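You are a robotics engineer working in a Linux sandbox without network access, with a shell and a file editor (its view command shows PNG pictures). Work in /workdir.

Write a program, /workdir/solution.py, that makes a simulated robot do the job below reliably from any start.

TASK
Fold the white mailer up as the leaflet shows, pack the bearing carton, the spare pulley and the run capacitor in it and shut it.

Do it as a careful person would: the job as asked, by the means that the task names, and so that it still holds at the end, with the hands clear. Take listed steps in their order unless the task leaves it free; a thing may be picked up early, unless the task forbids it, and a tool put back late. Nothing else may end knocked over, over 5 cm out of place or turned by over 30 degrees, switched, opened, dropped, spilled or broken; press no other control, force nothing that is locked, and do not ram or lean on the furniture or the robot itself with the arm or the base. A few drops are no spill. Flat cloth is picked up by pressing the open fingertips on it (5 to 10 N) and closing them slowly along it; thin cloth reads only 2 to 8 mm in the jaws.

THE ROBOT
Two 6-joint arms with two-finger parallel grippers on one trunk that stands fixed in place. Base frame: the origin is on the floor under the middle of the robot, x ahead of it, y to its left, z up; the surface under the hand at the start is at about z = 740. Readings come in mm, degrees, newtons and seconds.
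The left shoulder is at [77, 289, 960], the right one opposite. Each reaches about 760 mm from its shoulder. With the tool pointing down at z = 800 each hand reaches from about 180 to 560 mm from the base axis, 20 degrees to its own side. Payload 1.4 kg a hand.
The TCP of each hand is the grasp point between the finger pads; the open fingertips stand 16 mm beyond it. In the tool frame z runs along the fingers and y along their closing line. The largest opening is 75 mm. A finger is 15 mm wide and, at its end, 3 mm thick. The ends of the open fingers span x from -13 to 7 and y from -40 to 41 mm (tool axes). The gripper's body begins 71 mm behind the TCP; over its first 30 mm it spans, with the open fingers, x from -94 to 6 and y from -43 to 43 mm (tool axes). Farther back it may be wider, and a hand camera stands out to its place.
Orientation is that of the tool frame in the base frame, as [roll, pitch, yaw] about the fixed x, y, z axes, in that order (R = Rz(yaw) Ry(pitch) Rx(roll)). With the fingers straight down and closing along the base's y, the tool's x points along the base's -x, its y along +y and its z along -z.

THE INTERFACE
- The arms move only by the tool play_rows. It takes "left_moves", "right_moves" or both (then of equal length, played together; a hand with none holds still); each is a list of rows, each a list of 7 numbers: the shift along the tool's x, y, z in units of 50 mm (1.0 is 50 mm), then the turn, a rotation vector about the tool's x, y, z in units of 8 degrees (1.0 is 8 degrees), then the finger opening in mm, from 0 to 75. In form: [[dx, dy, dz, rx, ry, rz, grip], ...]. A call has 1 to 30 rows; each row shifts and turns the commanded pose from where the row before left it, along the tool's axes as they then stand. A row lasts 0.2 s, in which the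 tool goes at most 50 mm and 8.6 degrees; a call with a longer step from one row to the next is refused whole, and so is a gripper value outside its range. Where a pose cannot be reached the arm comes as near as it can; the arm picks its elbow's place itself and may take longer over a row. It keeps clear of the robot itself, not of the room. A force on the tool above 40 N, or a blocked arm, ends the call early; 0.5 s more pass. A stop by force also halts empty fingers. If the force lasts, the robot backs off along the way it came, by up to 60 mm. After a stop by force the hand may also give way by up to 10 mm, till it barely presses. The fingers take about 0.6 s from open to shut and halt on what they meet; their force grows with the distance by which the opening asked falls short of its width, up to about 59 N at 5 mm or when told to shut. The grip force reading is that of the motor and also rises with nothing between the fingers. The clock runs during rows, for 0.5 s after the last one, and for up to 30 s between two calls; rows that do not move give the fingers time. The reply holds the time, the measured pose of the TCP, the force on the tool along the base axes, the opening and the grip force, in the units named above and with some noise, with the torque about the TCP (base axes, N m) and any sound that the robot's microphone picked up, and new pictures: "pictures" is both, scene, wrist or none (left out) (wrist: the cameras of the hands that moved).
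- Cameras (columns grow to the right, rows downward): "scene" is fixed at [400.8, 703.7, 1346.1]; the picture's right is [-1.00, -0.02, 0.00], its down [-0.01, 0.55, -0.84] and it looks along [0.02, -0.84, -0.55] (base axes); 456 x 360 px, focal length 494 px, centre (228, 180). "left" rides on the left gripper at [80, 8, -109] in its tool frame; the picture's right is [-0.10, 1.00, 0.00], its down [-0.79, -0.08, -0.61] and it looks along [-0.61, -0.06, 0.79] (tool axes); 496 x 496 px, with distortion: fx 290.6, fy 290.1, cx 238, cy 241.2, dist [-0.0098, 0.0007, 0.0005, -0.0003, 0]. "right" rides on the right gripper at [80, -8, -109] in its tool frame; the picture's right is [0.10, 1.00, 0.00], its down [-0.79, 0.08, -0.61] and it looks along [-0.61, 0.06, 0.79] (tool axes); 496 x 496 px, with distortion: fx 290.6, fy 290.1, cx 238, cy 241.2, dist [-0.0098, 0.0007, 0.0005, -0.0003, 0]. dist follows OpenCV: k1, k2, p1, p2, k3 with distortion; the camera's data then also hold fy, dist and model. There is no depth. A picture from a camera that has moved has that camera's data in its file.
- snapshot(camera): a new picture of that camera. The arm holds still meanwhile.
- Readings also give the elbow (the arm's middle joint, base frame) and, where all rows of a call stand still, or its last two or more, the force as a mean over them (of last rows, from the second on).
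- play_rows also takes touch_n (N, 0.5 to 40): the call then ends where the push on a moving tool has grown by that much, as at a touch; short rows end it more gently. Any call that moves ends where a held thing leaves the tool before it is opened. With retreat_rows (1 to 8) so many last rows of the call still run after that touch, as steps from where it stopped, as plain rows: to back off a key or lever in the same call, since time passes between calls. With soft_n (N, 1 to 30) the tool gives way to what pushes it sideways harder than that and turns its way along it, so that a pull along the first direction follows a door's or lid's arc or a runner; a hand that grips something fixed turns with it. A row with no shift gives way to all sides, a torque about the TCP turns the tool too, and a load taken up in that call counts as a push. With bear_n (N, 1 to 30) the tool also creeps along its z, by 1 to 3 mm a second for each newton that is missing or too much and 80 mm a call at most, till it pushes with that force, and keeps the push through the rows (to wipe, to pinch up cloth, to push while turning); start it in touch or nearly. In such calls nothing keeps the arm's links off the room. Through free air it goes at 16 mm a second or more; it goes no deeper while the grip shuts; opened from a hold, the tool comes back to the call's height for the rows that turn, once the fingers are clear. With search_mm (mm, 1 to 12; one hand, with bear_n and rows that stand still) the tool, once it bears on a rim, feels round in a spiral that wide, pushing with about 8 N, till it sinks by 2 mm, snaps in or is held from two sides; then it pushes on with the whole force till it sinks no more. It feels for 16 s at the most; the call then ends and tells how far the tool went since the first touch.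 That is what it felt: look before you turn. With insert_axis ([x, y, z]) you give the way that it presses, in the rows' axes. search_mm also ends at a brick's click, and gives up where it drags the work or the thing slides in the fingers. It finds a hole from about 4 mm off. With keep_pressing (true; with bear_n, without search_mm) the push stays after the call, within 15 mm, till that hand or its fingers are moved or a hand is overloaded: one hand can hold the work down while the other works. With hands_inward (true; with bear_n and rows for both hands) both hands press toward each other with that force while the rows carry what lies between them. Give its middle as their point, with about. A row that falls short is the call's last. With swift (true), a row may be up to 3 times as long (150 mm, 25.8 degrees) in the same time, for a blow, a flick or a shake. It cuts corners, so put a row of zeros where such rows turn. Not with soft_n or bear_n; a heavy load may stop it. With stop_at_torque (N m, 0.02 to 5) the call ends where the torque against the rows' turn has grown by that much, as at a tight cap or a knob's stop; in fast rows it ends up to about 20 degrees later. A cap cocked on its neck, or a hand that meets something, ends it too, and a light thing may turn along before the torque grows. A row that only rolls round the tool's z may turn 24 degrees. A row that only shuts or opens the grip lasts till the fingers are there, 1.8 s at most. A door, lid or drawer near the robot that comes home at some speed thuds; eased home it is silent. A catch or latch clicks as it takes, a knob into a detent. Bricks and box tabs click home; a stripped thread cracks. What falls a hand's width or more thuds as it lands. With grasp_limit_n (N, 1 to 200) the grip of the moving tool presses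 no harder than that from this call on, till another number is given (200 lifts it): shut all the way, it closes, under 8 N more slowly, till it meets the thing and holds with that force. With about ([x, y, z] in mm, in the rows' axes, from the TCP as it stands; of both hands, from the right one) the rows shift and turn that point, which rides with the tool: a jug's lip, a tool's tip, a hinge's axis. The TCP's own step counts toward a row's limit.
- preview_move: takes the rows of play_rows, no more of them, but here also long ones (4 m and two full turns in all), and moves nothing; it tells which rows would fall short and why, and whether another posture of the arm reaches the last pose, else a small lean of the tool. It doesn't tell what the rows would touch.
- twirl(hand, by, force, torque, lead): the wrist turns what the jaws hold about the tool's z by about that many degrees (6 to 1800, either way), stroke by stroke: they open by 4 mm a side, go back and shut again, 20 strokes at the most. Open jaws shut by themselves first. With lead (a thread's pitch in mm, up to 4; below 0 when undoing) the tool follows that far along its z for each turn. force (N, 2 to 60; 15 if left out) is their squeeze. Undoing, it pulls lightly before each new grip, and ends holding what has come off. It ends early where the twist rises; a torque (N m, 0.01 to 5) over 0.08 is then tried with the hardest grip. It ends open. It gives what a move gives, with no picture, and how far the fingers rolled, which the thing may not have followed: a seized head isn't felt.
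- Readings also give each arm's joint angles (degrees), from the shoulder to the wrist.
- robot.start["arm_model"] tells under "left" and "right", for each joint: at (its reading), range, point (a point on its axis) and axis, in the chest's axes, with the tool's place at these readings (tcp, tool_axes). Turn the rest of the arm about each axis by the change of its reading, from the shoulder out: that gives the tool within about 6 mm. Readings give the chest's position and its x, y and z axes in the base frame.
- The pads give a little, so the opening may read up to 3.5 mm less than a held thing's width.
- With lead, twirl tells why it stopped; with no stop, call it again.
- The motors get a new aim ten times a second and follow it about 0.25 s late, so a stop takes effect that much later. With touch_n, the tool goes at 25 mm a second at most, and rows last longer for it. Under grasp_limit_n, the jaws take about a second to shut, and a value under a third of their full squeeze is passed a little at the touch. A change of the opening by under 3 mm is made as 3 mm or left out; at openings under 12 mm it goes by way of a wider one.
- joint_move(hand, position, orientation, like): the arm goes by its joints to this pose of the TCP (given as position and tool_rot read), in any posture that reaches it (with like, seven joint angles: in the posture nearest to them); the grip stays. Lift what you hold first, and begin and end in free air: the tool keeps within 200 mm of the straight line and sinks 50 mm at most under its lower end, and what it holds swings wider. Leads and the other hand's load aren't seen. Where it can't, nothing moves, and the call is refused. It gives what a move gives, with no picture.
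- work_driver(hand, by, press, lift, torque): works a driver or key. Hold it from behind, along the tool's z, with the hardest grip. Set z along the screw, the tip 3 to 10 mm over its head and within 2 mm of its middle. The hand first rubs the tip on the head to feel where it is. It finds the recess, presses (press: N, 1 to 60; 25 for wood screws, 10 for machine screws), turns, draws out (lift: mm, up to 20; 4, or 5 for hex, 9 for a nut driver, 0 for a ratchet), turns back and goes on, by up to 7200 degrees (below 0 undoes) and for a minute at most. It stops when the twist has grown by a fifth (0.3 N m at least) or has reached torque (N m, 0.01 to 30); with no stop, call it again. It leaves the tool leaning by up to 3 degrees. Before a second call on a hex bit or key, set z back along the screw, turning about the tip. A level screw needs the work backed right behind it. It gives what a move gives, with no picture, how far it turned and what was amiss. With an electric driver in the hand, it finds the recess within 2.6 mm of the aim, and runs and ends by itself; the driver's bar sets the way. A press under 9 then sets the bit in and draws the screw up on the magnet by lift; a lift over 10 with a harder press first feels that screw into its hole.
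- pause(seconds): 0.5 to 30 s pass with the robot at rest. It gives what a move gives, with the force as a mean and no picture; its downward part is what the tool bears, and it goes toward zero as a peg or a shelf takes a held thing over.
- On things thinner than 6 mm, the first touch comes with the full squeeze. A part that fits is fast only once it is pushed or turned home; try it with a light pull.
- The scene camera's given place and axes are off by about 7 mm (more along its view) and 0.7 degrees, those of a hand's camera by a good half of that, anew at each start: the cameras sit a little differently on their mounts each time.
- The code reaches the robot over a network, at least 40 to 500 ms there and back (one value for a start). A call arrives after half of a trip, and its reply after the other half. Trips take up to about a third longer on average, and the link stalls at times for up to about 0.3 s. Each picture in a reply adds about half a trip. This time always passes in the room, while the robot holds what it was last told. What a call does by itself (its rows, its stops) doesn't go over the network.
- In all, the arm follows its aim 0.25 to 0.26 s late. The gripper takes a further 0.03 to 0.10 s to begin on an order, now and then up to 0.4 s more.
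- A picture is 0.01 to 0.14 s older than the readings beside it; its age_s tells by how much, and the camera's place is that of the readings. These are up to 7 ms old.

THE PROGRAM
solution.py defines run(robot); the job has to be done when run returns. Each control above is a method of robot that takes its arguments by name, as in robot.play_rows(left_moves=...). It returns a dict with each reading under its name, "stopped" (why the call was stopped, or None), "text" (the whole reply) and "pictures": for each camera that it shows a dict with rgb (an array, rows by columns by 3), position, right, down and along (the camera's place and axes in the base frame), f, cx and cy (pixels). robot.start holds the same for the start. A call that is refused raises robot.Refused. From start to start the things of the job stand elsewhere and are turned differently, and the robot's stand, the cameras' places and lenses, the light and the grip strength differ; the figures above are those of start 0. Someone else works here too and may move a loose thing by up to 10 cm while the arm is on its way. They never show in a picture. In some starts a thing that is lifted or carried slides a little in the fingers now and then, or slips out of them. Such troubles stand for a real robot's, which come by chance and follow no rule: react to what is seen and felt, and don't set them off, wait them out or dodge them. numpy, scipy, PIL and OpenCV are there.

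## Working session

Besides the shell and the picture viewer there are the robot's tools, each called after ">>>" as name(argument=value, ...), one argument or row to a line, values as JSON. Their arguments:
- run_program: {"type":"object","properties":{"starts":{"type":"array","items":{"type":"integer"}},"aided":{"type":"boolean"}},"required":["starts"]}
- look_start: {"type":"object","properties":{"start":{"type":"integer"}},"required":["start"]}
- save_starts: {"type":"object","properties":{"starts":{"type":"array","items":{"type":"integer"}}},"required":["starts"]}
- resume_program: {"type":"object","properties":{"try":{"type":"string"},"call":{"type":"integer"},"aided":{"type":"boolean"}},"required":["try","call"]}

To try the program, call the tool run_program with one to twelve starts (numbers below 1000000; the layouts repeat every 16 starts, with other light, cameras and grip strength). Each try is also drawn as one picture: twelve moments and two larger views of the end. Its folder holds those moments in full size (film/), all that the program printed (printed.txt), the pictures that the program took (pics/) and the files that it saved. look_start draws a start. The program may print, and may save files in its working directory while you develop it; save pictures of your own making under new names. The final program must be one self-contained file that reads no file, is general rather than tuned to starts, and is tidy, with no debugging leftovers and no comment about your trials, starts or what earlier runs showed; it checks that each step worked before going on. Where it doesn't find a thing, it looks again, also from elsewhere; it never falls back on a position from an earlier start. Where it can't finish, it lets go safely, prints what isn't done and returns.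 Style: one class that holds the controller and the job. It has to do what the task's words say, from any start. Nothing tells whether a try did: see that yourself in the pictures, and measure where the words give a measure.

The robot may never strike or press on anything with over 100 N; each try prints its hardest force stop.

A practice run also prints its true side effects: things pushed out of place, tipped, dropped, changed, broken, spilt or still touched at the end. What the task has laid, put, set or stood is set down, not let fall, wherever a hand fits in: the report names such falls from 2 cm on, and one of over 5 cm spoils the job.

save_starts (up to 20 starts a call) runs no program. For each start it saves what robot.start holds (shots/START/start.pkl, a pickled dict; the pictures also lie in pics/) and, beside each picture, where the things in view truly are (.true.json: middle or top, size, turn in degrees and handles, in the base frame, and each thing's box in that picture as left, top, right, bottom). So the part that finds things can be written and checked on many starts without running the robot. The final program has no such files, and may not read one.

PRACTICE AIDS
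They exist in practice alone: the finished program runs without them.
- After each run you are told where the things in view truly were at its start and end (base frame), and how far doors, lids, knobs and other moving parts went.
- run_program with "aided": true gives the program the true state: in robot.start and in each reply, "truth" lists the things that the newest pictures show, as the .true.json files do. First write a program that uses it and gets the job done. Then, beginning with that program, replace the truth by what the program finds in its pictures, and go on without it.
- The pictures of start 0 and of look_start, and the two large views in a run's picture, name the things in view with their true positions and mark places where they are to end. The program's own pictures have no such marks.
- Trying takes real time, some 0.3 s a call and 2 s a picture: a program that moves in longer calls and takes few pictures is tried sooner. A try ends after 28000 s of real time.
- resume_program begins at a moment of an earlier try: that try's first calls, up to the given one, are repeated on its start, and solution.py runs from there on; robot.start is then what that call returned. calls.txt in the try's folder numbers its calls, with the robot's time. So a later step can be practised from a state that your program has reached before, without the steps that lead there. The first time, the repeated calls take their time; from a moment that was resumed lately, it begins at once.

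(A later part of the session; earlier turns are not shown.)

```bash
cd /workdir; sed -n 420,834p p/job.py
```

```text
            self.expect(self.place(), 14)
        raise Stuck(f'the tabs of the {hand} wall do not catch')

    def seat_tabs(self, hand, shut, wide, above, over, on_top):
        """Squeeze a rolled side wall and stroke it down, ever harder till its tabs click into the floor; then press its top."""
        for height, grip, push in ((0, 1, 10), (8, 1, 14), (14, 10, 22)):
            key = backed(shut, 0, height)._replace(force=shut.force)
            self.move(hand, [key])
            if self.squeeze(hand, 200) < 5.5:
                self.let_go(hand, [wide, above], step=15)
                return
            self.squeeze(hand, grip)
            self.move(hand, [key._replace(force=-UP * push)], hold=4)
            if self.clicks > 1:
                break
            self.let_go(hand, [key._replace(grip=18)], hold=1)
            if self.clicks > 1:
                break
        self.let_go(hand, [wide, above, over], step=15, grasp_limit_n=200)
        self.move(hand, [on_top], hold=2)
        self.let_go(hand, [over], step=15)

    def holding_side(self, hand):
        def make(flip, spot, pitch):
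            floor, centre = frame(self.shape, 'floor')
            key = key_at(floor @ (SIDE[hand] * 90, spot, 32) + centre,
                         axes(floor @ (0, sin(pitch), -cos(pitch)), flip * floor[:, 0]), 9, -UP * 8)
            return [backed(key, 55)._replace(grip=48), key]

        return Move(hand, make, [(-25, -5, 15), (0, 25, 55)], [f'{hand} {part}' for part in SIDE_PARTS])

    def open_ears(self):
        """The sides on which the front ear still stands out over a flat flap."""
        return [side for side in HANDS if self.shape[f'{side} front ear'] < 73 and self.shape[f'{side} outer'] < 25]

    def first_side(self):
        """Fold a front ear in; once both are, raise the back wall and roll one side wall over the ears."""
        self.settle(WALLS)
        holder = 'right' if self.shape['y'] < 0 else 'left'
        if len(self.open_ears()) != 1:
            self.best_values(self.rolling(OTHER[holder]), NOTHING)
        for side in self.open_ears():
            return self.fold_round(side, f'{side} front ear')
        self.raise_back(holder)
        try:
            self.roll_side(OTHER[holder])
        except Stuck:
            self.steady(holder, 3, tilt=0.0, back=55)
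            raise

    def second_side(self):
        """Hold the mailer by its finished side wall and roll the other one."""
        holder = self.latched[0]
        if not self.squeezing[OTHER[holder]]:
            self.settle(WALLS)
            for side in self.open_ears():
                return self.fold_round(side, f'{side} front ear')
            self.watch(OTHER[holder])
        self.take(self.holding_side(holder), thickness=3 * CARD + 1)
        self.steady(holder)
        if self.squeezing[OTHER[holder]]:
            self.leave(OTHER[holder])
        self.watch(OTHER[holder])
        self.roll_side(OTHER[holder])
        self.leave(holder)
        self.expect({'lid': self.shape['lid']}, 6)
        self.observe(OTHER[holder])

    # ------------------------------------------------------------ packing

    def part_key(self, centre, across, pitch, grip):
        """The jaws on both sides of a part that stands at a point, their tips just over what it stands on."""
        tool = axes(-UP, across) @ turn(-EY * pitch)
        corner = centre + cross(UP, across) * (14 - pitch / 3) + UP * (3.5 + 20 * max(0, -sin(pitch)))
        return key_at(corner, tool, grip, at=TIP + 10 * EX)

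    def carrying(self, hand, part):
        half, slot = PARTS[part].half, PARTS[part].slot

        def make(flip, pitch, back):
            centre, R, _ = self.lying(part)
            pick = self.part_key(centre - UP * half[2], R @ turn(UP * flip[0]) @ EX, pitch, OPEN)._replace(touch=(part, 'table'))
            floor, middle = frame(self.shape, 'floor')
            put = self.part_key(floor @ (*slot, CARD / 2) + middle, flip[1] * floor[:, 0], pitch + back, 2 * half[0] + 6)
            put = put._replace(touch=('floor', *PARTS), force=-UP * 2)
            return [backed(pick, 40, 45), pick, backed(pick, 0, 90), backed(put, 0, 85), backed(put, 0, 40), put]

        return Move(hand, make, [(-10, 15, 45), (-12, 0, 12)], flips=[(a, s) for a in PARTS[part].turns for s in (1, -1)])

    def pick_up(self, move, part, least):
        """Shut the jaws on a part, at least so wide, at a move's second waypoint; returns the move's waypoints."""
        hover, pick, *keys = move.make(*self.approach(move))
        self.expect({}, 0)
        self.move(move.hand, [backed(pick, 10, 25), pick], step=12, hold=1)
        if not least - 6 < self.squeeze(move.hand, 30) < 2 * PARTS[part].half[0] + 3:
            self.let_go(move.hand, [pick, pick, hover], step=15)
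            raise Stuck(f'the {part} was not caught')
        return hover, pick, *keys

    def carry(self, move, part):
        """Take a part and set it down in the mailer."""
        hand, width = move.hand, 2 * PARTS[part].half[0]
        hover, pick, lifted, over, _, put = self.pick_up(move, part, width)
        self.move(hand, [lifted._replace(grip=width)], step=15)
        del self.blocks[part]
        try:
            if self.gap(hand) > width - 8:
                self.travel(hand, over._replace(grip=width))
        except Stuck:
            self.move(hand, [lifted, pick._replace(grip=width)])
            self.let_go(hand, [pick, pick, hover], step=15)
            raise
        if self.gap(hand) < width - 8:
            self.let_go(hand, [self.key[hand]._replace(grip=OPEN)], step=15)
            raise Stuck(f'the {part} slipped out')
        self.move(hand, [put], hold=2)
        if self.gap(hand) > width - 8:
            self.packed.add(part)
        self.let_go(hand, [put._replace(force=ZERO)] * 3 + [over], step=12)
        self.observe(hand)

    def dragging(self, hand, thing, goal):
        """Drawing the middle of a part's or a panel's top to a point."""
        def make(flip, roll, far, near):
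            if thing in PANELS:
                top = self.on(thing, (*PANELS[thing].outline.mean(0), CARD / 2))
            else:
                top = self.lying(thing)[0] + UP * PARTS[thing].half[2]
            shift, keys = goal - top, []
            for t in np.linspace(0, 1, 4):
                ahead = unit((top + shift * t - SHOULDER[hand]) * (1, 1, 0))
                lean = far + (near - far) * t
                tool = axes(ahead * sin(lean) - UP * cos(lean), cross(UP, ahead)) @ turn(UP * roll)
                corner = TIP - EX * 10 * np.clip(tool[2, 0] * 4, -1, 1)
                pull = unit(shift) * (1, 1, 0)
                keys.append(key_at(top + shift * t + pull * 8 + UP, tool, 0, -UP * 5 + pull * 2 * (t > 0), corner))
            return [backed(keys[0], 20, 40)._replace(grip=30), *keys, backed(keys[-1], 20, 40)._replace(grip=30)]

        return Move(hand, make, [(-55, 0, 55), (0, 22, 31), (0, 22, 31)], (thing, 'table'), (1,))

    def draw_along(self, move):
        """Draw a thing along the table with the fingertips pressed on its top; returns the hand that did."""
        hand, keys = move.hand, move.make(*self.approach(move))
        self.expect({}, 0)
        self.move(hand, [backed(keys[1], 0, 8), keys[1]], hold=1)
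        start = self.here(hand).p - keys[1].p
        self.move(hand, keys[2:-1], hold=1)
        self.catch_up(hand, start)
        self.let_go(hand, [backed(keys[-2]), keys[-1]], step=15)
        return hand

    def fetching(self, hand, part, goal, lift=2):
        """Taking a part by one end, with the fingers leaning, and moving it low over the table or the mailer's floor."""
        model = PARTS[part]

        def make(flip, pitch, twist, short):
            centre, R, _ = self.lying(part)
            across = R @ turn(UP * (flip + twist)) @ EX
            pick = self.part_key(centre - UP * model.half[2] + cross(UP, across) * short, across, pitch, opening)
            put = pick._replace(p=pick.p + (goal - centre) * (1, 1, 0))
            held = [backed(key, 0, up)._replace(grip=2 * model.half[0]) for key, up in ((pick, lift), (put, lift), (put, 1))]
            return [backed(pick, 20, 65), pick, *held, put, backed(put, 20, 65)]

        if part in self.packed:
            opening, ranges = 2 * model.half[0] + 12, [(-5, 15, 35), (-5, 0, 5), (-14, -5, 5)]
            return Move(hand, make, ranges, (part, 'floor', 'table'), (0, 180))
        opening, ranges = OPEN, [(0, 35, 52), (-24, 0, 24), (0, 0, 7 if model.round else model.body[1] - 3)]
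        return Move(hand, make, ranges, (part, 'table'), range(0, 360, 45 if model.round else 90))

    def fetch(self, move, part):
        _, _, *held, put, last = self.pick_up(move, part, 2 * PARTS[part].body[1])
        self.move(move.hand, held, hold=1)
        self.let_go(move.hand, [put, put, last], step=15)
        return move.hand

    def drag(self, part, goal, least=-np.inf):
        """Move a part with a fingertip, or else between the jaws and over what is in its way, if there is so much room to."""
        lift, room = HOP, -np.inf
        if self.free_lines(part, goal[None], 0)[0]:
            lift, (_, room, move) = 2, self.easiest(lambda hand: self.dragging(hand, part, goal + UP * PARTS[part].half[2]))
        _, far_room, far_move = self.easiest(lambda hand: self.fetching(hand, part, goal, lift)) if room < 3 else (0, room, None)
        if max(room, far_room) < least:
            return False
        hand = self.draw_along(self.make_way(move)) if room >= far_room else self.fetch(self.make_way(far_move), part)
        self.blocks[part] = goal, *self.blocks[part][1:]
        self.cramped = [(move, place) for move, place in self.cramped if part not in move.touch]
        self.observe(hand)
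        return True

    def lying(self, part):
        if part not in self.blocks:
            raise Stuck(f'the {part} is not where it was')
        return self.blocks[part]

    def part_gaps(self, part, points):
        """Distances from the card and, for points near the table, from the other parts."""
        others = np.array([self.blocks[name][0] for name in PARTS if name in self.blocks and name != part] + [ZERO])
        beside = np.where(points[:, 2] < TABLE + 25, cdist(points, others).min(1) - 32, np.inf)
        return np.minimum(beside, panel_gaps(self.shape, points).min(0))

    def free_lines(self, part, spots, lift):
        """Whether a part, lifted so high, can go straight to each of the spots."""
        start = self.lying(part)[0] + UP * lift
        need = min(36, self.part_gaps(part, start[None])[0])
        return np.all([self.part_gaps(part, start + (spots + UP * lift - start) * t) > need for t in np.linspace(0.1, 0.9, 9)], 0)

    def free_spots(self, part, stage, place):
        """Spots to which a part can be moved, out of the mailer's way to a place; the handiest and safest first."""
        room, start = self.room, self.lying(part)[0]
        spots = grid(start, room.R, 360, 15).reshape(-1, 3)
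        x, y, _ = ((spots - room.origin) @ room.R).T
        edge, way = np.min([x - room.left, room.right - x, y - room.front, room.back - y], 0), np.linalg.norm(spots - start, axis=1)
        free = (edge > 43) & (way > 25) & (self.part_gaps(part, spots) > 55) & (self.way_gaps(stage, place[None], spots)[0] > 58)
        spots, edge, way = spots[free], edge[free], way[free]
        cost = way + 3 * np.array([max(reach(spot), 500) for spot in spots]) + 2 * np.maximum(70 - edge, 0)
        cost += 3 * np.maximum(280 - np.hypot(*(spots - place)[:, :2].T), 0) * (stage in (FRONT, EARS))
        cost += np.where(self.free_lines(part, spots, 0), 0, np.where(self.free_lines(part, spots, HOP), 220, np.inf))
        found = []
        while len(found) < 5 and np.isfinite(cost).any():
            found.append(spots[cost.argmin()])
            cost[np.linalg.norm(spots - found[-1], axis=1) < 50] = np.inf
        return found

    def pack(self):
        """Put the nearest part in the mailer, or first draw it to where a hand can take it."""
        def build(hand):
            return self.carrying(hand, part)

        self.settle(LID)
        part = min(sorted(set(PARTS) - self.packed), key=lambda name: reach(self.blocks[name][0]) if name in self.blocks else np.inf)
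        block = self.lying(part)
        if panel_gaps(self.shape, block[0][None])[INDEX['floor'], 0] < 14:
            self.packed.add(part)
            del self.blocks[part]
            return
        _, room, move = self.easiest(build)
        if room > 2:
            return self.carry(self.make_way(move), part)
        tried = []
        for spot in self.free_spots(part, LID, self.spot()):
            if not tried or min(tried)[0][1] < 3:
                self.blocks[part] = spot, *block[1:]
                tried.append((self.easiest(build)[:2], tuple(spot)))
        self.blocks[part] = block
        if not any(self.drag(part, np.array(spot), least) for least in (0, -np.inf) for _, spot in sorted(tried)):
            raise Stuck(f'there is no free place for the {part}')

    def all_inside(self):
        """Look into the mailer, and shift a part that is in the way of the lid's flaps.

        A part that is not seen in it, but is on the table, counts as not packed.
        """
        for _ in range(3):
            seen = self.look_inside()
            if not any(self.shift_inside(part, x, y) for part, (x, y) in seen.items()
                       if abs(x) > 52 or y - PARTS[part].body[1] < -49):
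                break
        self.packed = set(seen)
        self.search()
        self.packed = set(PARTS) - set(self.blocks)
        return len(self.packed) == len(PARTS)

    def shift_inside(self, part, x, y):
        """Shift a packed part away from the walls; returns whether there was room to."""
        model = PARTS[part]
        height = CARD / 2 + model.half[2]
        goal = self.on('floor', (np.clip(x, -42, 42), max(y, model.body[1] - 41), height))
        self.blocks[part] = self.on('floor', (x, y, height)), frame(self.shape, 'floor')[0], model.half
        try:
            _, room, move = self.easiest(lambda hand: self.fetching(hand, part, goal))
            if room > 1:
                self.expect({}, 0)
                self.observe(self.fetch(self.make_way(move), part))
        finally:
            del self.blocks[part]
        return room > 1

    # ------------------------------------------------------------ the lid

    def holding_lid(self, hand, bend=0):
        """Taking the upright lid by its tuck flap, and bending that forward by an angle."""
        s = SIDE[hand]

        def make(flip, spot, slant, back):
            now = self.shape['lid'], self.shape['tuck']
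            keys = [self.grip_key('tuck', (s * spot, 268), 90 - s * slant, flip, 3, {'lid': a, 'tuck': b})
                    for a, b in (np.linspace(now, (back, bend), 6) if bend else [now, (0, 0)])]
            return [backed(keys[0], 55)._replace(grip=48), *keys]

        return Move(hand, make, [(-20, 25, 50), (-30, 20, 90), (-8, 0, 10)], ('tuck',))

    def fork_key(self, flip, spot, nod, lid, tuck, far, push, pinch=False):
        """The front finger on the tuck flap, so far from its crease; the rear finger behind the lid, or pinching it."""
        floor, change = frame(self.shape, 'floor')[0], {'lid': lid, 'tuck': tuck}
        on_tuck = self.on('tuck', (spot, 237 + far, -1.5), change)
        line = (self.on('lid', (spot, 201, -1.5), change) - on_tuck) @ floor
        lean, grip = (np.degrees(np.arctan2(line[2], line[1])), np.linalg.norm(line)) if pinch else (0, OPEN)
        tool = axes(floor @ (sin(nod), sin(lean) * cos(nod), -cos(lean) * cos(nod)), floor @ (0, cos(lean), sin(lean)) * flip)
        force = -UP if pinch else frame(self.shaped(change), 'tuck')[0][:, 2]
        return key_at(on_tuck, tool, grip, force * push, TIP - (8 * np.clip(nod / 10, -1, 1) * flip, flip * grip / 2, 0), change)

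    def tucking(self, hand, shut):
        """Pushing the tuck flap down with a fingertip; to shut, also pinching it to the lid, steering it in and pressing.

        The lid stays nearly upright during the push; else the mailer would slide away.
        """
        def make(flip, spot, nod):
            lid, tuck = self.shape['lid'], self.shape['tuck']
            upright = self.fork_key(flip, spot, nod, lid, tuck, 35, 0)
            press = [key_at(self.on('lid', (spot, 203, -1.5), {'lid': a}), upright.R, OPEN, -UP * push, upright.at * (1, -1, 1),
                            {'lid': a, 'tuck': 180 - a}) for a, push in ((76, 3), (90, 5), (90, 12))]
            if lid > 70:
                return [backed(press[0], 0, 30), *press, backed(press[-1], 0, 80)]
            give_way = max(12 - lid, 4)
            keys = [self.fork_key(flip, spot, nod, lid + give_way * a, tuck + (110 - tuck) * b, 35 if shut else far, push)
                    for a, b, far, push in ((0, 0, 46, 0.5), (0.5, 0.25, 46, 1.5), (0.85, 0.5, 46, 2.5), (1, 0.75, 44, 3), (1, 1, 42, 3))]
            hover = keys[0]._replace(p=keys[0].p - unit(keys[0].force) * 28 + UP * 5, force=ZERO)
            if not shut:
                return [hover, *keys, *keys[-2:0:-1], hover]
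            keys += [self.fork_key(flip, spot, nod, a, b, 35, 3, True)._replace(touch=('front',))
                     for a, b in ((max(lid + give_way + 4, 26), 113), (46, 115), (61, 116), (75, 112))]
            return [hover, *keys, *press, backed(press[-1], 0, 80)]

        return Move(hand, make, [(-35, 0, 35), (-45, 0, 45)], ('tuck', 'lid'))

    def shut_lid(self):
        """Fold the wings in, bend the tuck flap, and bring the lid down with the flap inside the front wall."""
        if self.shape['lid'] < 10:
            self.settle(LID)
        for side in HANDS[::-1]:
            if self.shape[f'{side} wing'] < 86 and self.shape['lid'] < 45:
                return self.fold_round(side, f'{side} wing')
        shut = self.shape['tuck'] > 53
        _, room, move = self.easiest(lambda hand: self.tucking(hand, shut))
        if self.shape['lid'] <= 70 and (self.shape['tuck'] < 30 or (room < 0 and self.shape['lid'] >= 10)):
            move = self.easier(lambda hand: self.holding_lid(hand, 90))
            keys = self.take(move, 'lid', 'tuck')
            self.move(move.hand, keys[1:], hold=2)
            self.move(move.hand, [key for key in keys[::-1] if key.change['tuck'] >= 35])
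            self.expect(self.key[move.hand].change, 12)
            self.leave(move.hand)
        else:
            keys = move.make(*self.approach(self.make_way(move), *self.lid_creases()))
            self.expect({'lid': 80, 'tuck': 90} if shut else {'lid': self.shape['lid'] + 3, 'tuck': self.shape['tuck'] + 10}, 30 if shut else 12)
            for key in keys[1:]:
                self.move(move.hand, [key], hold=1, grasp_limit_n=200)
        self.observe(move.hand, *self.lid_creases())

    def lid_creases(self):
        """The creases that tell how far the lid is; a tuck flap that is inside cannot be seen."""
        return ('lid',) if self.shape['lid'] > 70 else ('lid', 'tuck')

    # ------------------------------------------------------------ the job

    def hands_off(self):
        """Let go of whatever is held and draw both hands back from the card."""
        for hand in HANDS:
            if self.squeezing[hand] or self.clearance(hand, self.key[hand], NOTHING) < 5:
                self.leave(hand, max(40, min(OPEN, self.gap(hand) + 10)))
        self.shape['tilt'] = 0.0
        if not self.latched and self.shape['back'] > 60:
            self.expect({'back': 50}, 18)

    def repeat(self, what, done, step, tries):
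        """Do a step until it is seen to be done; after any trouble, let go and look afresh."""
        why, self.cramped, unsure = 'it does not stay', [], False
        for _ in range(tries):
            try:
                if unsure:
                    self.look_afresh()
                    unsure = False
                if done():
                    return
                step()
            except TROUBLES as trouble:
                why, unsure = trouble, True
                self.trouble(what, trouble)
        if not done():
            raise Stuck(f'could not {what}: {why}')

    def look_afresh(self):
        self.hands_off()
        self.expect(self.place(), 15)
        hand = min(HANDS, key=lambda hand: np.linalg.norm(self.key[hand].p - self.middle()))
        self.watch(OTHER[hand])
        self.go_look(hand, self.middle() + UP * 30, self.random.uniform(15, 40), self.random.uniform(-25, 25), 0, 380)
        self.observe(hand)

    def trouble(self, what, trouble):
        print(f'Trying again to {what}: {trouble}.')

    def work(self):
        self.repeat('raise the front wall', lambda: self.shape['front'] > 82.5, self.raise_front, 22)
        for side in HANDS:
            self.repeat(f'fold the {side} back ear', lambda: self.shape[f'{side} back ear'] > 79,
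                        lambda: self.fold_lying(f'{side} back ear'), 20)
        self.repeat('tilt the back wall up', lambda: self.shape['back'] > 34 and not self.shape['tipped'], self.tilt_back, 7)
        self.repeat('make the first side wall', lambda: len(self.latched) > 0, self.first_side, 11)
        self.repeat('make the second side wall', lambda: len(self.latched) > 1, self.second_side, 7)
        self.repeat('pack the parts', lambda: len(self.packed) == len(PARTS) and self.all_inside(), self.pack, 18)
        self.repeat('shut the lid', lambda: self.shape['lid'] > 85, self.shut_lid, 15)

    def run(self):
        try:
            self.survey()
            self.work()
            print('The mailer is folded, packed and shut.')
        except TROUBLES as trouble:
            print(f'Not done: {trouble}.  Packed so far: {", ".join(sorted(self.packed)) or "nothing"}; the mailer is not shut.')
        try:
            self.hands_off()
            for hand in HANDS:
                self.watch(hand)
        except Stuck as trouble:
            print(f'The hands are not quite clear: {trouble}.')
```

```bash
cd /workdir; cat p/ctl.py; sed -n 40,146p runs/072_start76/out.txt | cut -c1-150
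```

```text
class Stuck(Exception):
    """A step could not be done."""


TROUBLES = (Stuck, ValueError)  # a fit that has nothing to go by raises ValueError


class MailerJob:
    """The controller of both arms and the job that they do."""

    def __init__(self, robot):
        self.robot = robot
        self.reply = robot.start
        self.random = np.random.default_rng(0)
        self.error = {hand: ERROR_MEAN.copy() for hand in HANDS}
        self.command = {hand: self.read_pose(hand) for hand in HANDS}
        self.key = {hand: self.here(hand, OPEN) for hand in HANDS}
        self.squeezing = dict.fromkeys(HANDS, False)
        self.clicks = self.body_margin = 0
        self.mount = {}
        for hand in HANDS:
            (p, R), picture = self.read_pose(hand), robot.start['pictures'][hand]
            self.mount[hand] = (picture['position'] - p) @ R, R.T @ camera_axes(picture)
        self.scene = robot.start['pictures']['scene']['position'], camera_axes(robot.start['pictures']['scene'])
        self.tint = dict.fromkeys([*HANDS, 'scene'], 0.03)
        self.shape, self.doubt = dict(FLAT), dict.fromkeys(FLAT, 0.0)
        self.room, self.blocks = None, {}
        self.watching, self.seen_from = dict.fromkeys(HANDS), dict.fromkeys(HANDS)
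        self.latched, self.packed, self.cramped = [], set(), []

    # ------------------------------------------------------------ readings

    def read_pose(self, hand):
        R = Rotation.from_euler('xyz', self.reply[f'{hand}_tool_rot'], degrees=True).as_matrix()
        return np.array(self.reply[f'{hand}_position'], float), R

    def read_joints(self, hand):
        return joints(hand, *self.read_pose(hand))[0]

    def here(self, hand, grip=None):
        """Where the hand truly is, as a waypoint."""
        p, R = true_pose(hand, self.read_joints(hand), self.error[hand])
        return Key(p, R, self.key[hand].grip if grip is None else grip, ZERO, TIP, {})

    def gap(self, hand):
        return self.reply[f'{hand}_finger_gap']

    def place(self):
        return {name: self.shape[name] for name in PLACE}

    def spot(self):
        return np.array([self.shape[name] for name in PLACE])

    def shaped(self, change):
        return {**self.shape, **change}

    def on(self, panel, point, change={}):
        """A point of a panel, given as in the flat blank, in the base frame."""
        R, t = frame(self.shaped(change), panel)
        return R @ point + t

    # ------------------------------------------------------------ moving

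    def aim(self, hand, key):
        """The joint angles to command for a waypoint, and the degrees of room that the joints have left."""
        rest, stretch = reading_for(hand, key.p, key.R, self.error[hand])
        q = rest + give(hand, rest, key.force, key.at) if key.force.any() else rest
        aimed = chain(hand, q)
        points = np.array([aimed.p + aimed.R @ CAMERA, aimed.p + aimed.R @ BRACKET, aimed.wrist, aimed.forearm])
        body = (block_gaps(points, *PLANK) - (34, 26, 62, 58)).min() - self.body_margin
        room = min((np.minimum(q, rest) - JOINT_LOW).min(), (JOINT_HIGH - np.maximum(q, rest)).min())
        return np.clip(q, JOINT_LOW, JOINT_HIGH), min(room, stretch / 2, (q[2] + 68) / 2, body / 2)

    def rows(self, hand, path):
        """Rows for play_rows along a path, and the waypoint that each one heads for."""
        rows, heads = [], []
        p, R = self.command[hand]
        for i, key in enumerate(path):
            goal = chain(hand, self.aim(hand, key)[0])
            w = turn_of(R.T @ goal.R)
            count = int(np.ceil(max(1, np.linalg.norm(goal.p - p) / 48, np.linalg.norm(w) / 8.4)))
            shift, w = (goal.p - p) / count, w / count
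            grip = 0 if self.squeezing[hand] else np.clip(key.grip, 0, OPEN)
            for _ in range(count):
                rows.append([float(v) for v in (*(R.T @ shift / 50), *(w / 8), grip)])
                p, R = p + shift, R @ turn(w)
                heads.append((i, p, R))
        return rows, heads

    def call(self, control, **arguments):
        try:
            self.reply = {**self.reply, **getattr(self.robot, control)(**arguments)}
        except self.robot.Refused as refusal:
            raise Stuck(f'{control} was refused: {refusal}') from None
        self.clicks += sum(heard.count('click') for heard in re.findall('heard:.*', self.reply['text']))

    def anchor(self, hand):
        """Give the arm an aim that is known exactly: the pose that it has."""
        self.command[hand] = self.read_pose(hand)
        self.key[hand] = self.here(hand)
        try:
            self.call('joint_move', hand=hand, position=self.reply[f'{hand}_position'],
                      orientation=self.reply[f'{hand}_tool_rot'], like=self.reply[f'{hand}_joint angles'])
        except Stuck:
            pass

    def recover(self, hand):
        """A stop makes both arms drop their aims; take them up again, and let the other hand push as before."""
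        other, key = OTHER[hand], self.key[OTHER[hand]]
        self.anchor(hand)
        self.command[other] = self.read_pose(other)
        if key.force.any():
            rows, heads = self.rows(other, between([self.here(other), key], 8))
            self.call('play_rows', **{f'{other}_moves': rows[:30]})
            self.command[other] = self.read_pose(other) if self.reply['stopped'] else heads[:30][-1][1:]

    def play(self, hand, path, again=0, **options):
        """Follow a path, going on `again` times after a stop, and then passing over what is out of reach.

        Returns False where a force or the arm's reach ended it.
        """
        rows, heads = self.rows(hand, path)
        self.watching[hand] = None
        for first in range(0, len(rows), 30):
            part = heads[first:first + 30]
            self.call('play_rows', **{f'{hand}_moves': rows[first:first + 30]}, **options)
            self.key[hand], self.command[hand] = path[part[-1][0]], part[-1][1:]
            text = self.reply['text']
            if self.reply['stopped'] or 'out of reach' in text:
                self.recover(hand)
                self.body_margin = min(10, self.body_margin + 2 * ("robot's body" in text))
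                row = re.search(r'(?:in|can:) row (\d+)', text)
                again -= 0.2 if 'left the tool' in text else 1
                if not row or again <= -1:
                    return False
                rest = path[part[min(int(row[1]), len(part)) - 1][0]:]
                return self.play(hand, rest[3 * ('out of reach' in text):] or rest[-1:], again, **options)
        return True

    def move(self, hand, keys, step=8, hold=0, **options):
        """Go through waypoints in straight lines, and stay for some rows at the last."""
        path = between([self.key[hand], *keys], step)
        return self.play(hand, path + path[-1:] * hold, **options)

    def catch_up(self, hand, start=ZERO):
        """Make up for the way by which the arm trails its aim, beyond what it did at the start."""
        key = self.key[hand]
        lag = (key.p + start - self.here(hand).p) * (1, 1, 0)
        if 5 < np.linalg.norm(lag) < 45:
            self.move(hand, [key._replace(p=key.p + lag)], hold=1)

    def squeeze(self, hand, force):
        """Shut the jaws and keep them squeezing; returns the opening at which they halt."""
        self.squeezing[hand] = True
        self.play(hand, [self.key[hand]], grasp_limit_n=force)
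        self.play(hand, [self.key[hand]] * 2)
        self.key[hand] = self.key[hand]._replace(grip=self.gap(hand))
        return self.gap(hand)

    def let_go(self, hand, keys, **options):
        """Stop squeezing, and go through waypoints."""
        self.squeezing[hand] = False
        return self.move(hand, keys, again=2, **options)

    # ------------------------------------------------------------ planning

    def arm(self, hand):
        return arm_balls(hand, self.key[hand].p, self.key[hand].R, self.key[hand].grip)

    def clearance(self, hand, key, other, touch=()):
        """The least gap between the arm and anything that it is not meant to touch; `other` is the other arm."""
        balls = arm_balls(hand, key.p, key.R, key.grip)
        if self.squeezing[hand] and key.grip > 30:
            balls = np.vstack([balls, (*key.p + 10 * key.R[:, 2], 34)])
        points, radii = balls[:, :3], balls[:, 3]
        card = panel_gaps(self.shaped(key.change), points) - radii
        table = points[:, 2] - radii - TABLE
        touch = (*touch, *key.touch)
        for name in touch:
            if name == 'table' or name in INDEX:
                (table if name == 'table' else card[INDEX[name]])[:FINGERS] = 99
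        gaps = [card.min(), table.min(), (block_gaps(points, *PLANK) - radii).min() - 8]
        gaps += [(block_gaps(points, *block) - radii).min() for name, block in self.blocks.items() if name not in touch]
        return min(*gaps, (cdist(points, other[:, :3]) - radii[:, None] - other[:, 3]).min(initial=999) - 25)

    def plan(self, move, tries=90, other=NOTHING):
        """The best free values of a move: their cost, the room that they leave, and the values themselves."""
        hand, (low, liked, high) = move.hand, np.array(move.ranges, float).T

        def judge(flip, values):
            keys = move.make(flip, *values)
            rooms = np.array([self.aim(hand, key)[1] for key in keys])
            gaps = np.array([self.clearance(hand, key, other, move.touch) for key in keys])
            cost = np.sum(np.maximum(7 - rooms, 0) ** 2) + np.sum(np.maximum(12 - gaps, 0) ** 2) / 4
            cost += 8 * np.sum(np.maximum(2 - rooms, 0) ** 2 + np.maximum(2 - gaps, 0) ** 2)
            cost += 30 * np.sum(((values - liked) / (high - low + 1e-9)) ** 2)
            return cost, min(rooms.min(), gaps.min() + 4), (flip, *values)

        def improved(best, spreads):
            for spread in spreads:
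                if best[0] > 1:
                    flip, *values = best[2]
                    step = self.random.normal(0, spread, len(low)) * (high - low) * (self.random.random(len(low)) < 0.7)
                    best = min(best, judge(flip, np.clip(values + step, low, high)))
            return best

        found = [judge(flip, liked) for flip in move.flips] + [judge(hint[0], np.array(hint[1:])) for hint in move.hints]
        if min(found)[0] > 1:
            found = [improved(best, np.geomspace(0.6, 0.2, tries // 3)) for best in sorted(found)[:4]]
        return improved(min(found), np.geomspace(0.25, 0.02, tries))

    def choose(self, move, avoid=NOTHING):
        """The best values of a move, clear of the other arm."""
        return self.best_values(move, np.vstack([self.arm(OTHER[move.hand]), avoid]))

    def best_values(self, move, other):
        """The best values of a move; where none leave room, notes the mailer's place as cramped and raises Stuck."""
        best = self.plan(move, other=other)
        if best[1] < 2:
            best = min(best, self.plan(move, 300, other))
        if best[1] < 0:
            if move.touch:
                self.cramped.append((move, self.spot()))
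            raise Stuck(f'the {move.hand} hand has no room')
        return best[2]

    def easiest(self, build):
        """For the hand that can do a move more easily: the cost, the room, and the move with its best values."""
        ((cost, room, values), move), (_, twin) = sorted((self.plan(move, 45), move) for move in map(build, HANDS))
        return cost, room, move._replace(hints=[values], twins=[twin])

    def make_way(self, move):
        """Take the other hand out of the way of a move."""
        values = move.hints[0] if move.hints else self.plan(move, 45)[2]
        self.watch(OTHER[move.hand], np.vstack([arm_balls(move.hand, *key[:3])[FINGERS:] for key in move.make(*values)]))
        return move._replace(hints=[values])

    def easier(self, build):
        return self.make_way(self.easiest(build)[2])

    def route(self, hand, goal):
        """A path through free air to a waypoint, by the joints."""
        def key_of(q):
            return goal._replace(force=ZERO, change={}, touch=(), **dict(zip('pR', true_pose(hand, q, self.error[hand]))))

        def line(a, b, step):
            count = int(np.abs((b - a) * (1.3, 1.3, 1, .7, .6, .4)).max() / step) + 1
            return [a + (b - a) * t for t in np.arange(1, count + 1) / count]

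        other = self.arm(OTHER[hand])
        ends = [self.aim(hand, key._replace(force=ZERO))[0] for key in (self.key[hand], goal)]
        tight = [self.clearance(hand, key_of(q), other) - 2 for q in ends]

        def free(a, b):
            for q in line(a, b, 2.5):
                need = min(15, *(gap + np.abs(q - end).max() * 0.7 for gap, end in zip(tight, ends)))
                if self.clearance(hand, key_of(q), other) < need:
                    return False
            return True

        trees = [[(ends[0],)], [(ends[1],)]]
        nodes = ends if free(*ends) else None
        for attempt in range(600):
            if nodes is not None:
                break
            grown, far = trees[attempt % 2], trees[1 - attempt % 2]
            branch = grown[self.random.integers(len(grown))]
            step = self.random.normal(0, 1, 6) * (12, 12, 12, 18, 18, 25) + (0, -8, -4, 4, 0, 0) + (far[0][0] - branch[-1]) * 0.2
            q = np.clip(branch[-1] + step, JOINT_LOW + (60, 30, 12, 6, 20, 6), JOINT_HIGH - (60, 6, 6, 6, 20, 6))
            if free(branch[-1], q):
                grown.append((*branch, q))
                near = min(far, key=lambda other: np.abs(other[-1] - q).sum())
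                if free(q, near[-1]):
                    nodes = [*grown[-1], *near[::-1]][::1 - 2 * (attempt % 2)]
        if nodes is None:
            raise Stuck(f'the {hand} hand finds no free way')
        path, i = [], 0
        while i < len(nodes) - 1:
            j = next(j for j in range(len(nodes) - 1, i, -1) if j == i + 1 or free(nodes[i], nodes[j]))
            path += [key_of(q) for q in line(nodes[i], nodes[j], 3.5)]
            i = j
        return path

    def travel(self, hand, goal):
        for _ in range(3):
            if self.play(hand, self.route(hand, goal)):
                return
            self.move(hand, [backed(self.key[hand], 15, 15)])
        raise Stuck(f'the {hand} arm is stopped on its way')
# 134 r 2 [356  20 -58] front=85 lfe=-12 lbe=18 rfe=-13  run:16/-84 g[68]
== 134 fold the left back ear (381s)
  plan r pinching q7 gap14 (1, 1) [ 84. -20.  48.]
# 142 r 2 [357  15 -57] front=85 lfe=-12 lbe=30 rfe=-13  run:16/-84 g[68]
== 142 fold the left back ear (405s)
  plan r pinching q7 gap16 (1, 1) [ 84. -20.  48.]
TXT 145 stopped in row 25 (right hand): the arm was blocked (hand on something outside); the commanded pose is now the measured one
# 149 r 2 [358  14 -57] front=85 lfe=-12 lbe=40 rfe=-13  run:16/-84 
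== 149 fold the left back ear (424s)
  DRAG 149 spare pulley [442. 300.] [457. 450.]
  plan l dragging q39 gap55 1 [ 0. 22. 22.]
# 153 l 2 [358  14 -57] front=85 lfe=-12 lbe=40 rfe=-12  run:11/-87 
# 161 l 3 [358  14 -57] front=85 lfe=-12 lbe=40 rfe=-12  run:11/66 
  SLIDE 161 [364. 150. -48.]
  plan r sliding q15 gap24 1 [0. 0.]
# 165 r 2 [358  14 -57] front=85 lfe=-12 lbe=40 rfe=-12  run:11/66 
# 172 r 2 [369 148 -49] front=85 lfe=-12 lbe=40 rfe=-12  run:11/66 g[2]
  plan l pinching q6 gap11 (1, 1) [ 87. -24.  42.]
# 176 l 2 [369 148 -49] front=85 lfe=-12 lbe=40 rfe=-12  run:16/-63 
# 181 l 2 [369 149 -48] front=85 lfe=-12 lbe=69 rfe=-12  run:14/-69 
== 181 fold the left back ear (503s)
  plan l pinching q6 gap11 (1, 1) [ 87. -24.  42.]
# 187 l 2 [368 149 -48] front=85 lfe=-12 lbe=79 rfe=-12  run:14/-69 
== 187 fold the left back ear (526s)
  plan l pinching q6 gap12 (1, 1) [ 85. -23.  42.]
# 193 l 2 [368 149 -49] front=85 lfe=-12 lbe=83 rfe=-12  run:14/-69 
== 193 fold the right back ear (548s)
  plan l pinching q8 gap12 (-1, 1) [83. -4. 48.]
# 196 l 2 [368 149 -48] front=85 lfe=-12 lbe=83 rfe=-12  run:15/87 
# 204 l 2 [367 149 -48] front=85 lfe=-12 lbe=83 rfe=-12 rbe=9  bea:4/11 run:14/84 g[69]
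== 204 fold the right back ear (578s)
  plan l pinching q12 gap21 (-1, 1) [85. -9. 48.]
# 212 l 2 [365 149 -47] front=85 lfe=-12 lbe=83 rfe=-12 rbe=21  run:10/66 g[68]
== 212 fold the right back ear (600s)
  plan l pinching q11 gap18 (-1, 1) [84. -7. 48.]
# 220 l 2 [364 147 -45] front=85 lfe=-12 lbe=83 rfe=-12 rbe=33  run:14/-87 g[67]
== 220 fold the right back ear (621s)
  plan l pinching q7 gap24 (1, 1) [85.  7. 48.]
TXT 224 stopped in row 25 (left hand): the arm was blocked (hand on something outside); the commanded pose is now the measured one
# 228 l 2 [365 149 -45] front=85 lfe=-12 lbe=82 rfe=-12 rbe=76  run:14/81 
== 228 fold the right back ear (646s)
  plan l pinching q10 gap14 (-1, 1) [83. -5. 48.]
# 235 l 2 [368 148 -45] front=85 lfe=-12 lbe=82 rfe=-12 rbe=86  bea:3/-10 run:9/66 
== 235 tilt the back wall up (669s)
  plan l lifting q6 gap20 -1 [34. 90. 84.]
# 238 l 2 [368 148 -45] front=85 lfe=-12 lbe=82 rfe=-13 rbe=86  bea:3/-10 run:11/87 
# 247 l 2 [371 148 -45] front=85 back=36 lfe=-12 lbe=83 rfe=-13 rbe=86  bea:3/-10 g[2]
== 247 make the first side wall (710s)
  DRAG 247 bearing carton [370. 414.] [400. 519.]
  plan l dragging q20 gap26 1 [ 0. 22. 22.]
# 250 l 2 [371 148 -45] front=84 back=36 lfe=-12 lbe=83 rfe=-12 rbe=86  run:9/-87 
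# 258 l 3 [372 148 -45] front=85 back=36 lfe=-12 lbe=83 rfe=-12 rbe=86  run:12/87 
  SLIDE 258 [404. 195. -84.]
  plan l sliding q27 gap24 1 [0. 0.]
# 263 l 3 [371 148 -45] front=85 back=36 lfe=-12 lbe=83 rfe=-12 rbe=86  run:12/87 
# 271 l 2 [404 193 -84] front=85 back=31 lfe=-12 lbe=83 rfe=-12 rbe=85  run:12/87 g[2]
  DRAG 271 run capacitor [281. 443.] [251. 443.]
  plan l dragging q7 gap23 1 [-55.  15.   4.]
# 274 l 2 [404 193 -84] front=85 back=32 lfe=-12 lbe=83 rfe=-12 rbe=85   
# 281 l 2 [404 193 -84] front=85 back=32 lfe=-12 lbe=83 rfe=-12 rbe=86  spa:8/0 
  SLIDE 281 [388. 210. -84.]
  plan l sliding q9 gap24 -1 [0. 0.]
# 285 l 2 [404 193 -84] front=85 back=31 lfe=-12 lbe=83 rfe=-12 rbe=85   
# 292 l 2 [391 207 -84] front=85 back=31 lfe=-12 lbe=83 rfe=-12 rbe=85   g[2]
  plan r holding_front q21 gap14 -1 [55. 17.]
# 296 r 2 [391 207 -85] front=85 back=31 lfe=-12 lbe=83 rfe=-12 rbe=85  run:11/53 
# 302 l 2 [391 207 -84] front=86 back=31 lfe=-12 lbe=83 rfe=-12 rbe=85   g[2]
  plan l sweeping q17 gap12 -1 [-92.  31. -12.]
# 318 r 5 [391 205 -85] front=85 back=31 lfe=83 lbe=83 rfe=-12 rbe=85   
== 318 make the first side wall (933s)
  plan l holding_front q35 gap14 1 [55. 19.]
# 322 l 2 [390 205 -85] front=85 back=31 lfe=83 lbe=83 rfe=-12 rbe=85   
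# 328 r 2 [392 205 -85] front=85 back=31 lfe=83 lbe=83 rfe=-12 rbe=85   g[2]
  plan r sweeping q3 gap10 1 [-99.  53. -25.]
# 336 l 2 [394 208 -84] front=85 back=31 lfe=83 lbe=83 rfe=85 rbe=85   
== 336 make the first side wall (983s)
  plan l lifting q7 gap4 -1 [39. 84. 90.]
# 339 l 2 [394 208 -84] front=85 back=31 lfe=83 lbe=83 rfe=85 rbe=85  run:12/83 
# 346 r 2 [394 212 -84] front=85 back=89 lfe=83 lbe=84 rfe=85 rbe=85  run:6/-13 g[2]
  plan r rolling q17 gap0 -1 [37. 49. 49. 50.]
  T 356 roll0 [397 213 -83] back=83 lfe=83 lbe=84 rfe=94 rbe=93 ro=91 rt=45 ri=12 {'lo': 0, 'ro': 0, 'back': 0}
  T 359 roll1 [397 213 -83] back=83 lfe=83 lbe=84 rfe=93 ro=91 rt=83 ri=14 {'lo': 0, 'ro': 0, 'back': 0}
  T 364 roll3 [396 215 -84] back=89 lfe=82 lbe=85 rfe=89 ro=89 rt=98 ri=34 {'lo': 0, 'ro': 0, 'back': 0}
TXT 367 heard: click, click stopped in row 2 (right hand): the held thing left the tool; the commanded pose is now the measured one
TXT 377 stopped in row 7 (right hand): the arm was blocked; the commanded pose is now the measured one
== 380 make the second side wall (1106s)
  plan r holding_side q14 gap24 -1 [-5. 25.]
# 384 r 2 [406 213 -78] front=88 back=89 lid=-4 lfe=82 lbe=80   g[9, 9]
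  plan r holding_side q15 gap23 -1 [-5. 25.]
# 393 l 2 [405 213 -78] front=88 back=89 lfe=76 lbe=83 !! lfe:6  g[9]
  plan l rolling q14 gap13 1 [ 0. 53. 20. 28.]
TXT 396 stopped in row 8 (left hand): the force on the tool passed its limit at 40 N (the readings are from after the stop); the commanded pose is now
TXT 399 stopped in row 2 (left hand): the force on the tool passed its limit at 40 N (the readings are from after the stop); the commanded pose is now
  T 407 roll0 [407 212 -78] front=87 lfe=90 lbe=90 lo=90 lt=48 li=11 {'lo': 0, 'ro': 0, 'front': 0}
  T 410 roll1 [409 211 -79] lfe=90 lbe=90 lo=90 lt=83 li=10 {'lo': 0, 'ro': 0}
  T 414 roll3 [409 211 -79] front=87 lfe=90 lbe=90 lo=90 lt=100 li=24 {'lo': 0, 'ro': 0, 'front': 0}
TXT 417 stopped in row 2 (left hand): the held thing left the tool; the commanded pose is now the measured one
TXT 420 heard: click, click
# 436 l 4 [411 213 -78] front=89 back=89   g[9, 9]
== 436 pack the parts (1276s)
  SLIDE 436 [396. 135. -84.]
  plan l sliding q33 gap31 1 [0. 0.]
# 440 l 2 [411 213 -78] front=89 back=89  run:15/89 
# 448 l 2 [396 137 -84] front=90 back=89  run:15/89 g[2]
  plan l carrying q14 gap2 (180, -1) [8. 8.]
# 454 l 3 [396 137 -84] front=90 back=90   
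TROUBLE 454 pack the parts the left hand has no room 
```

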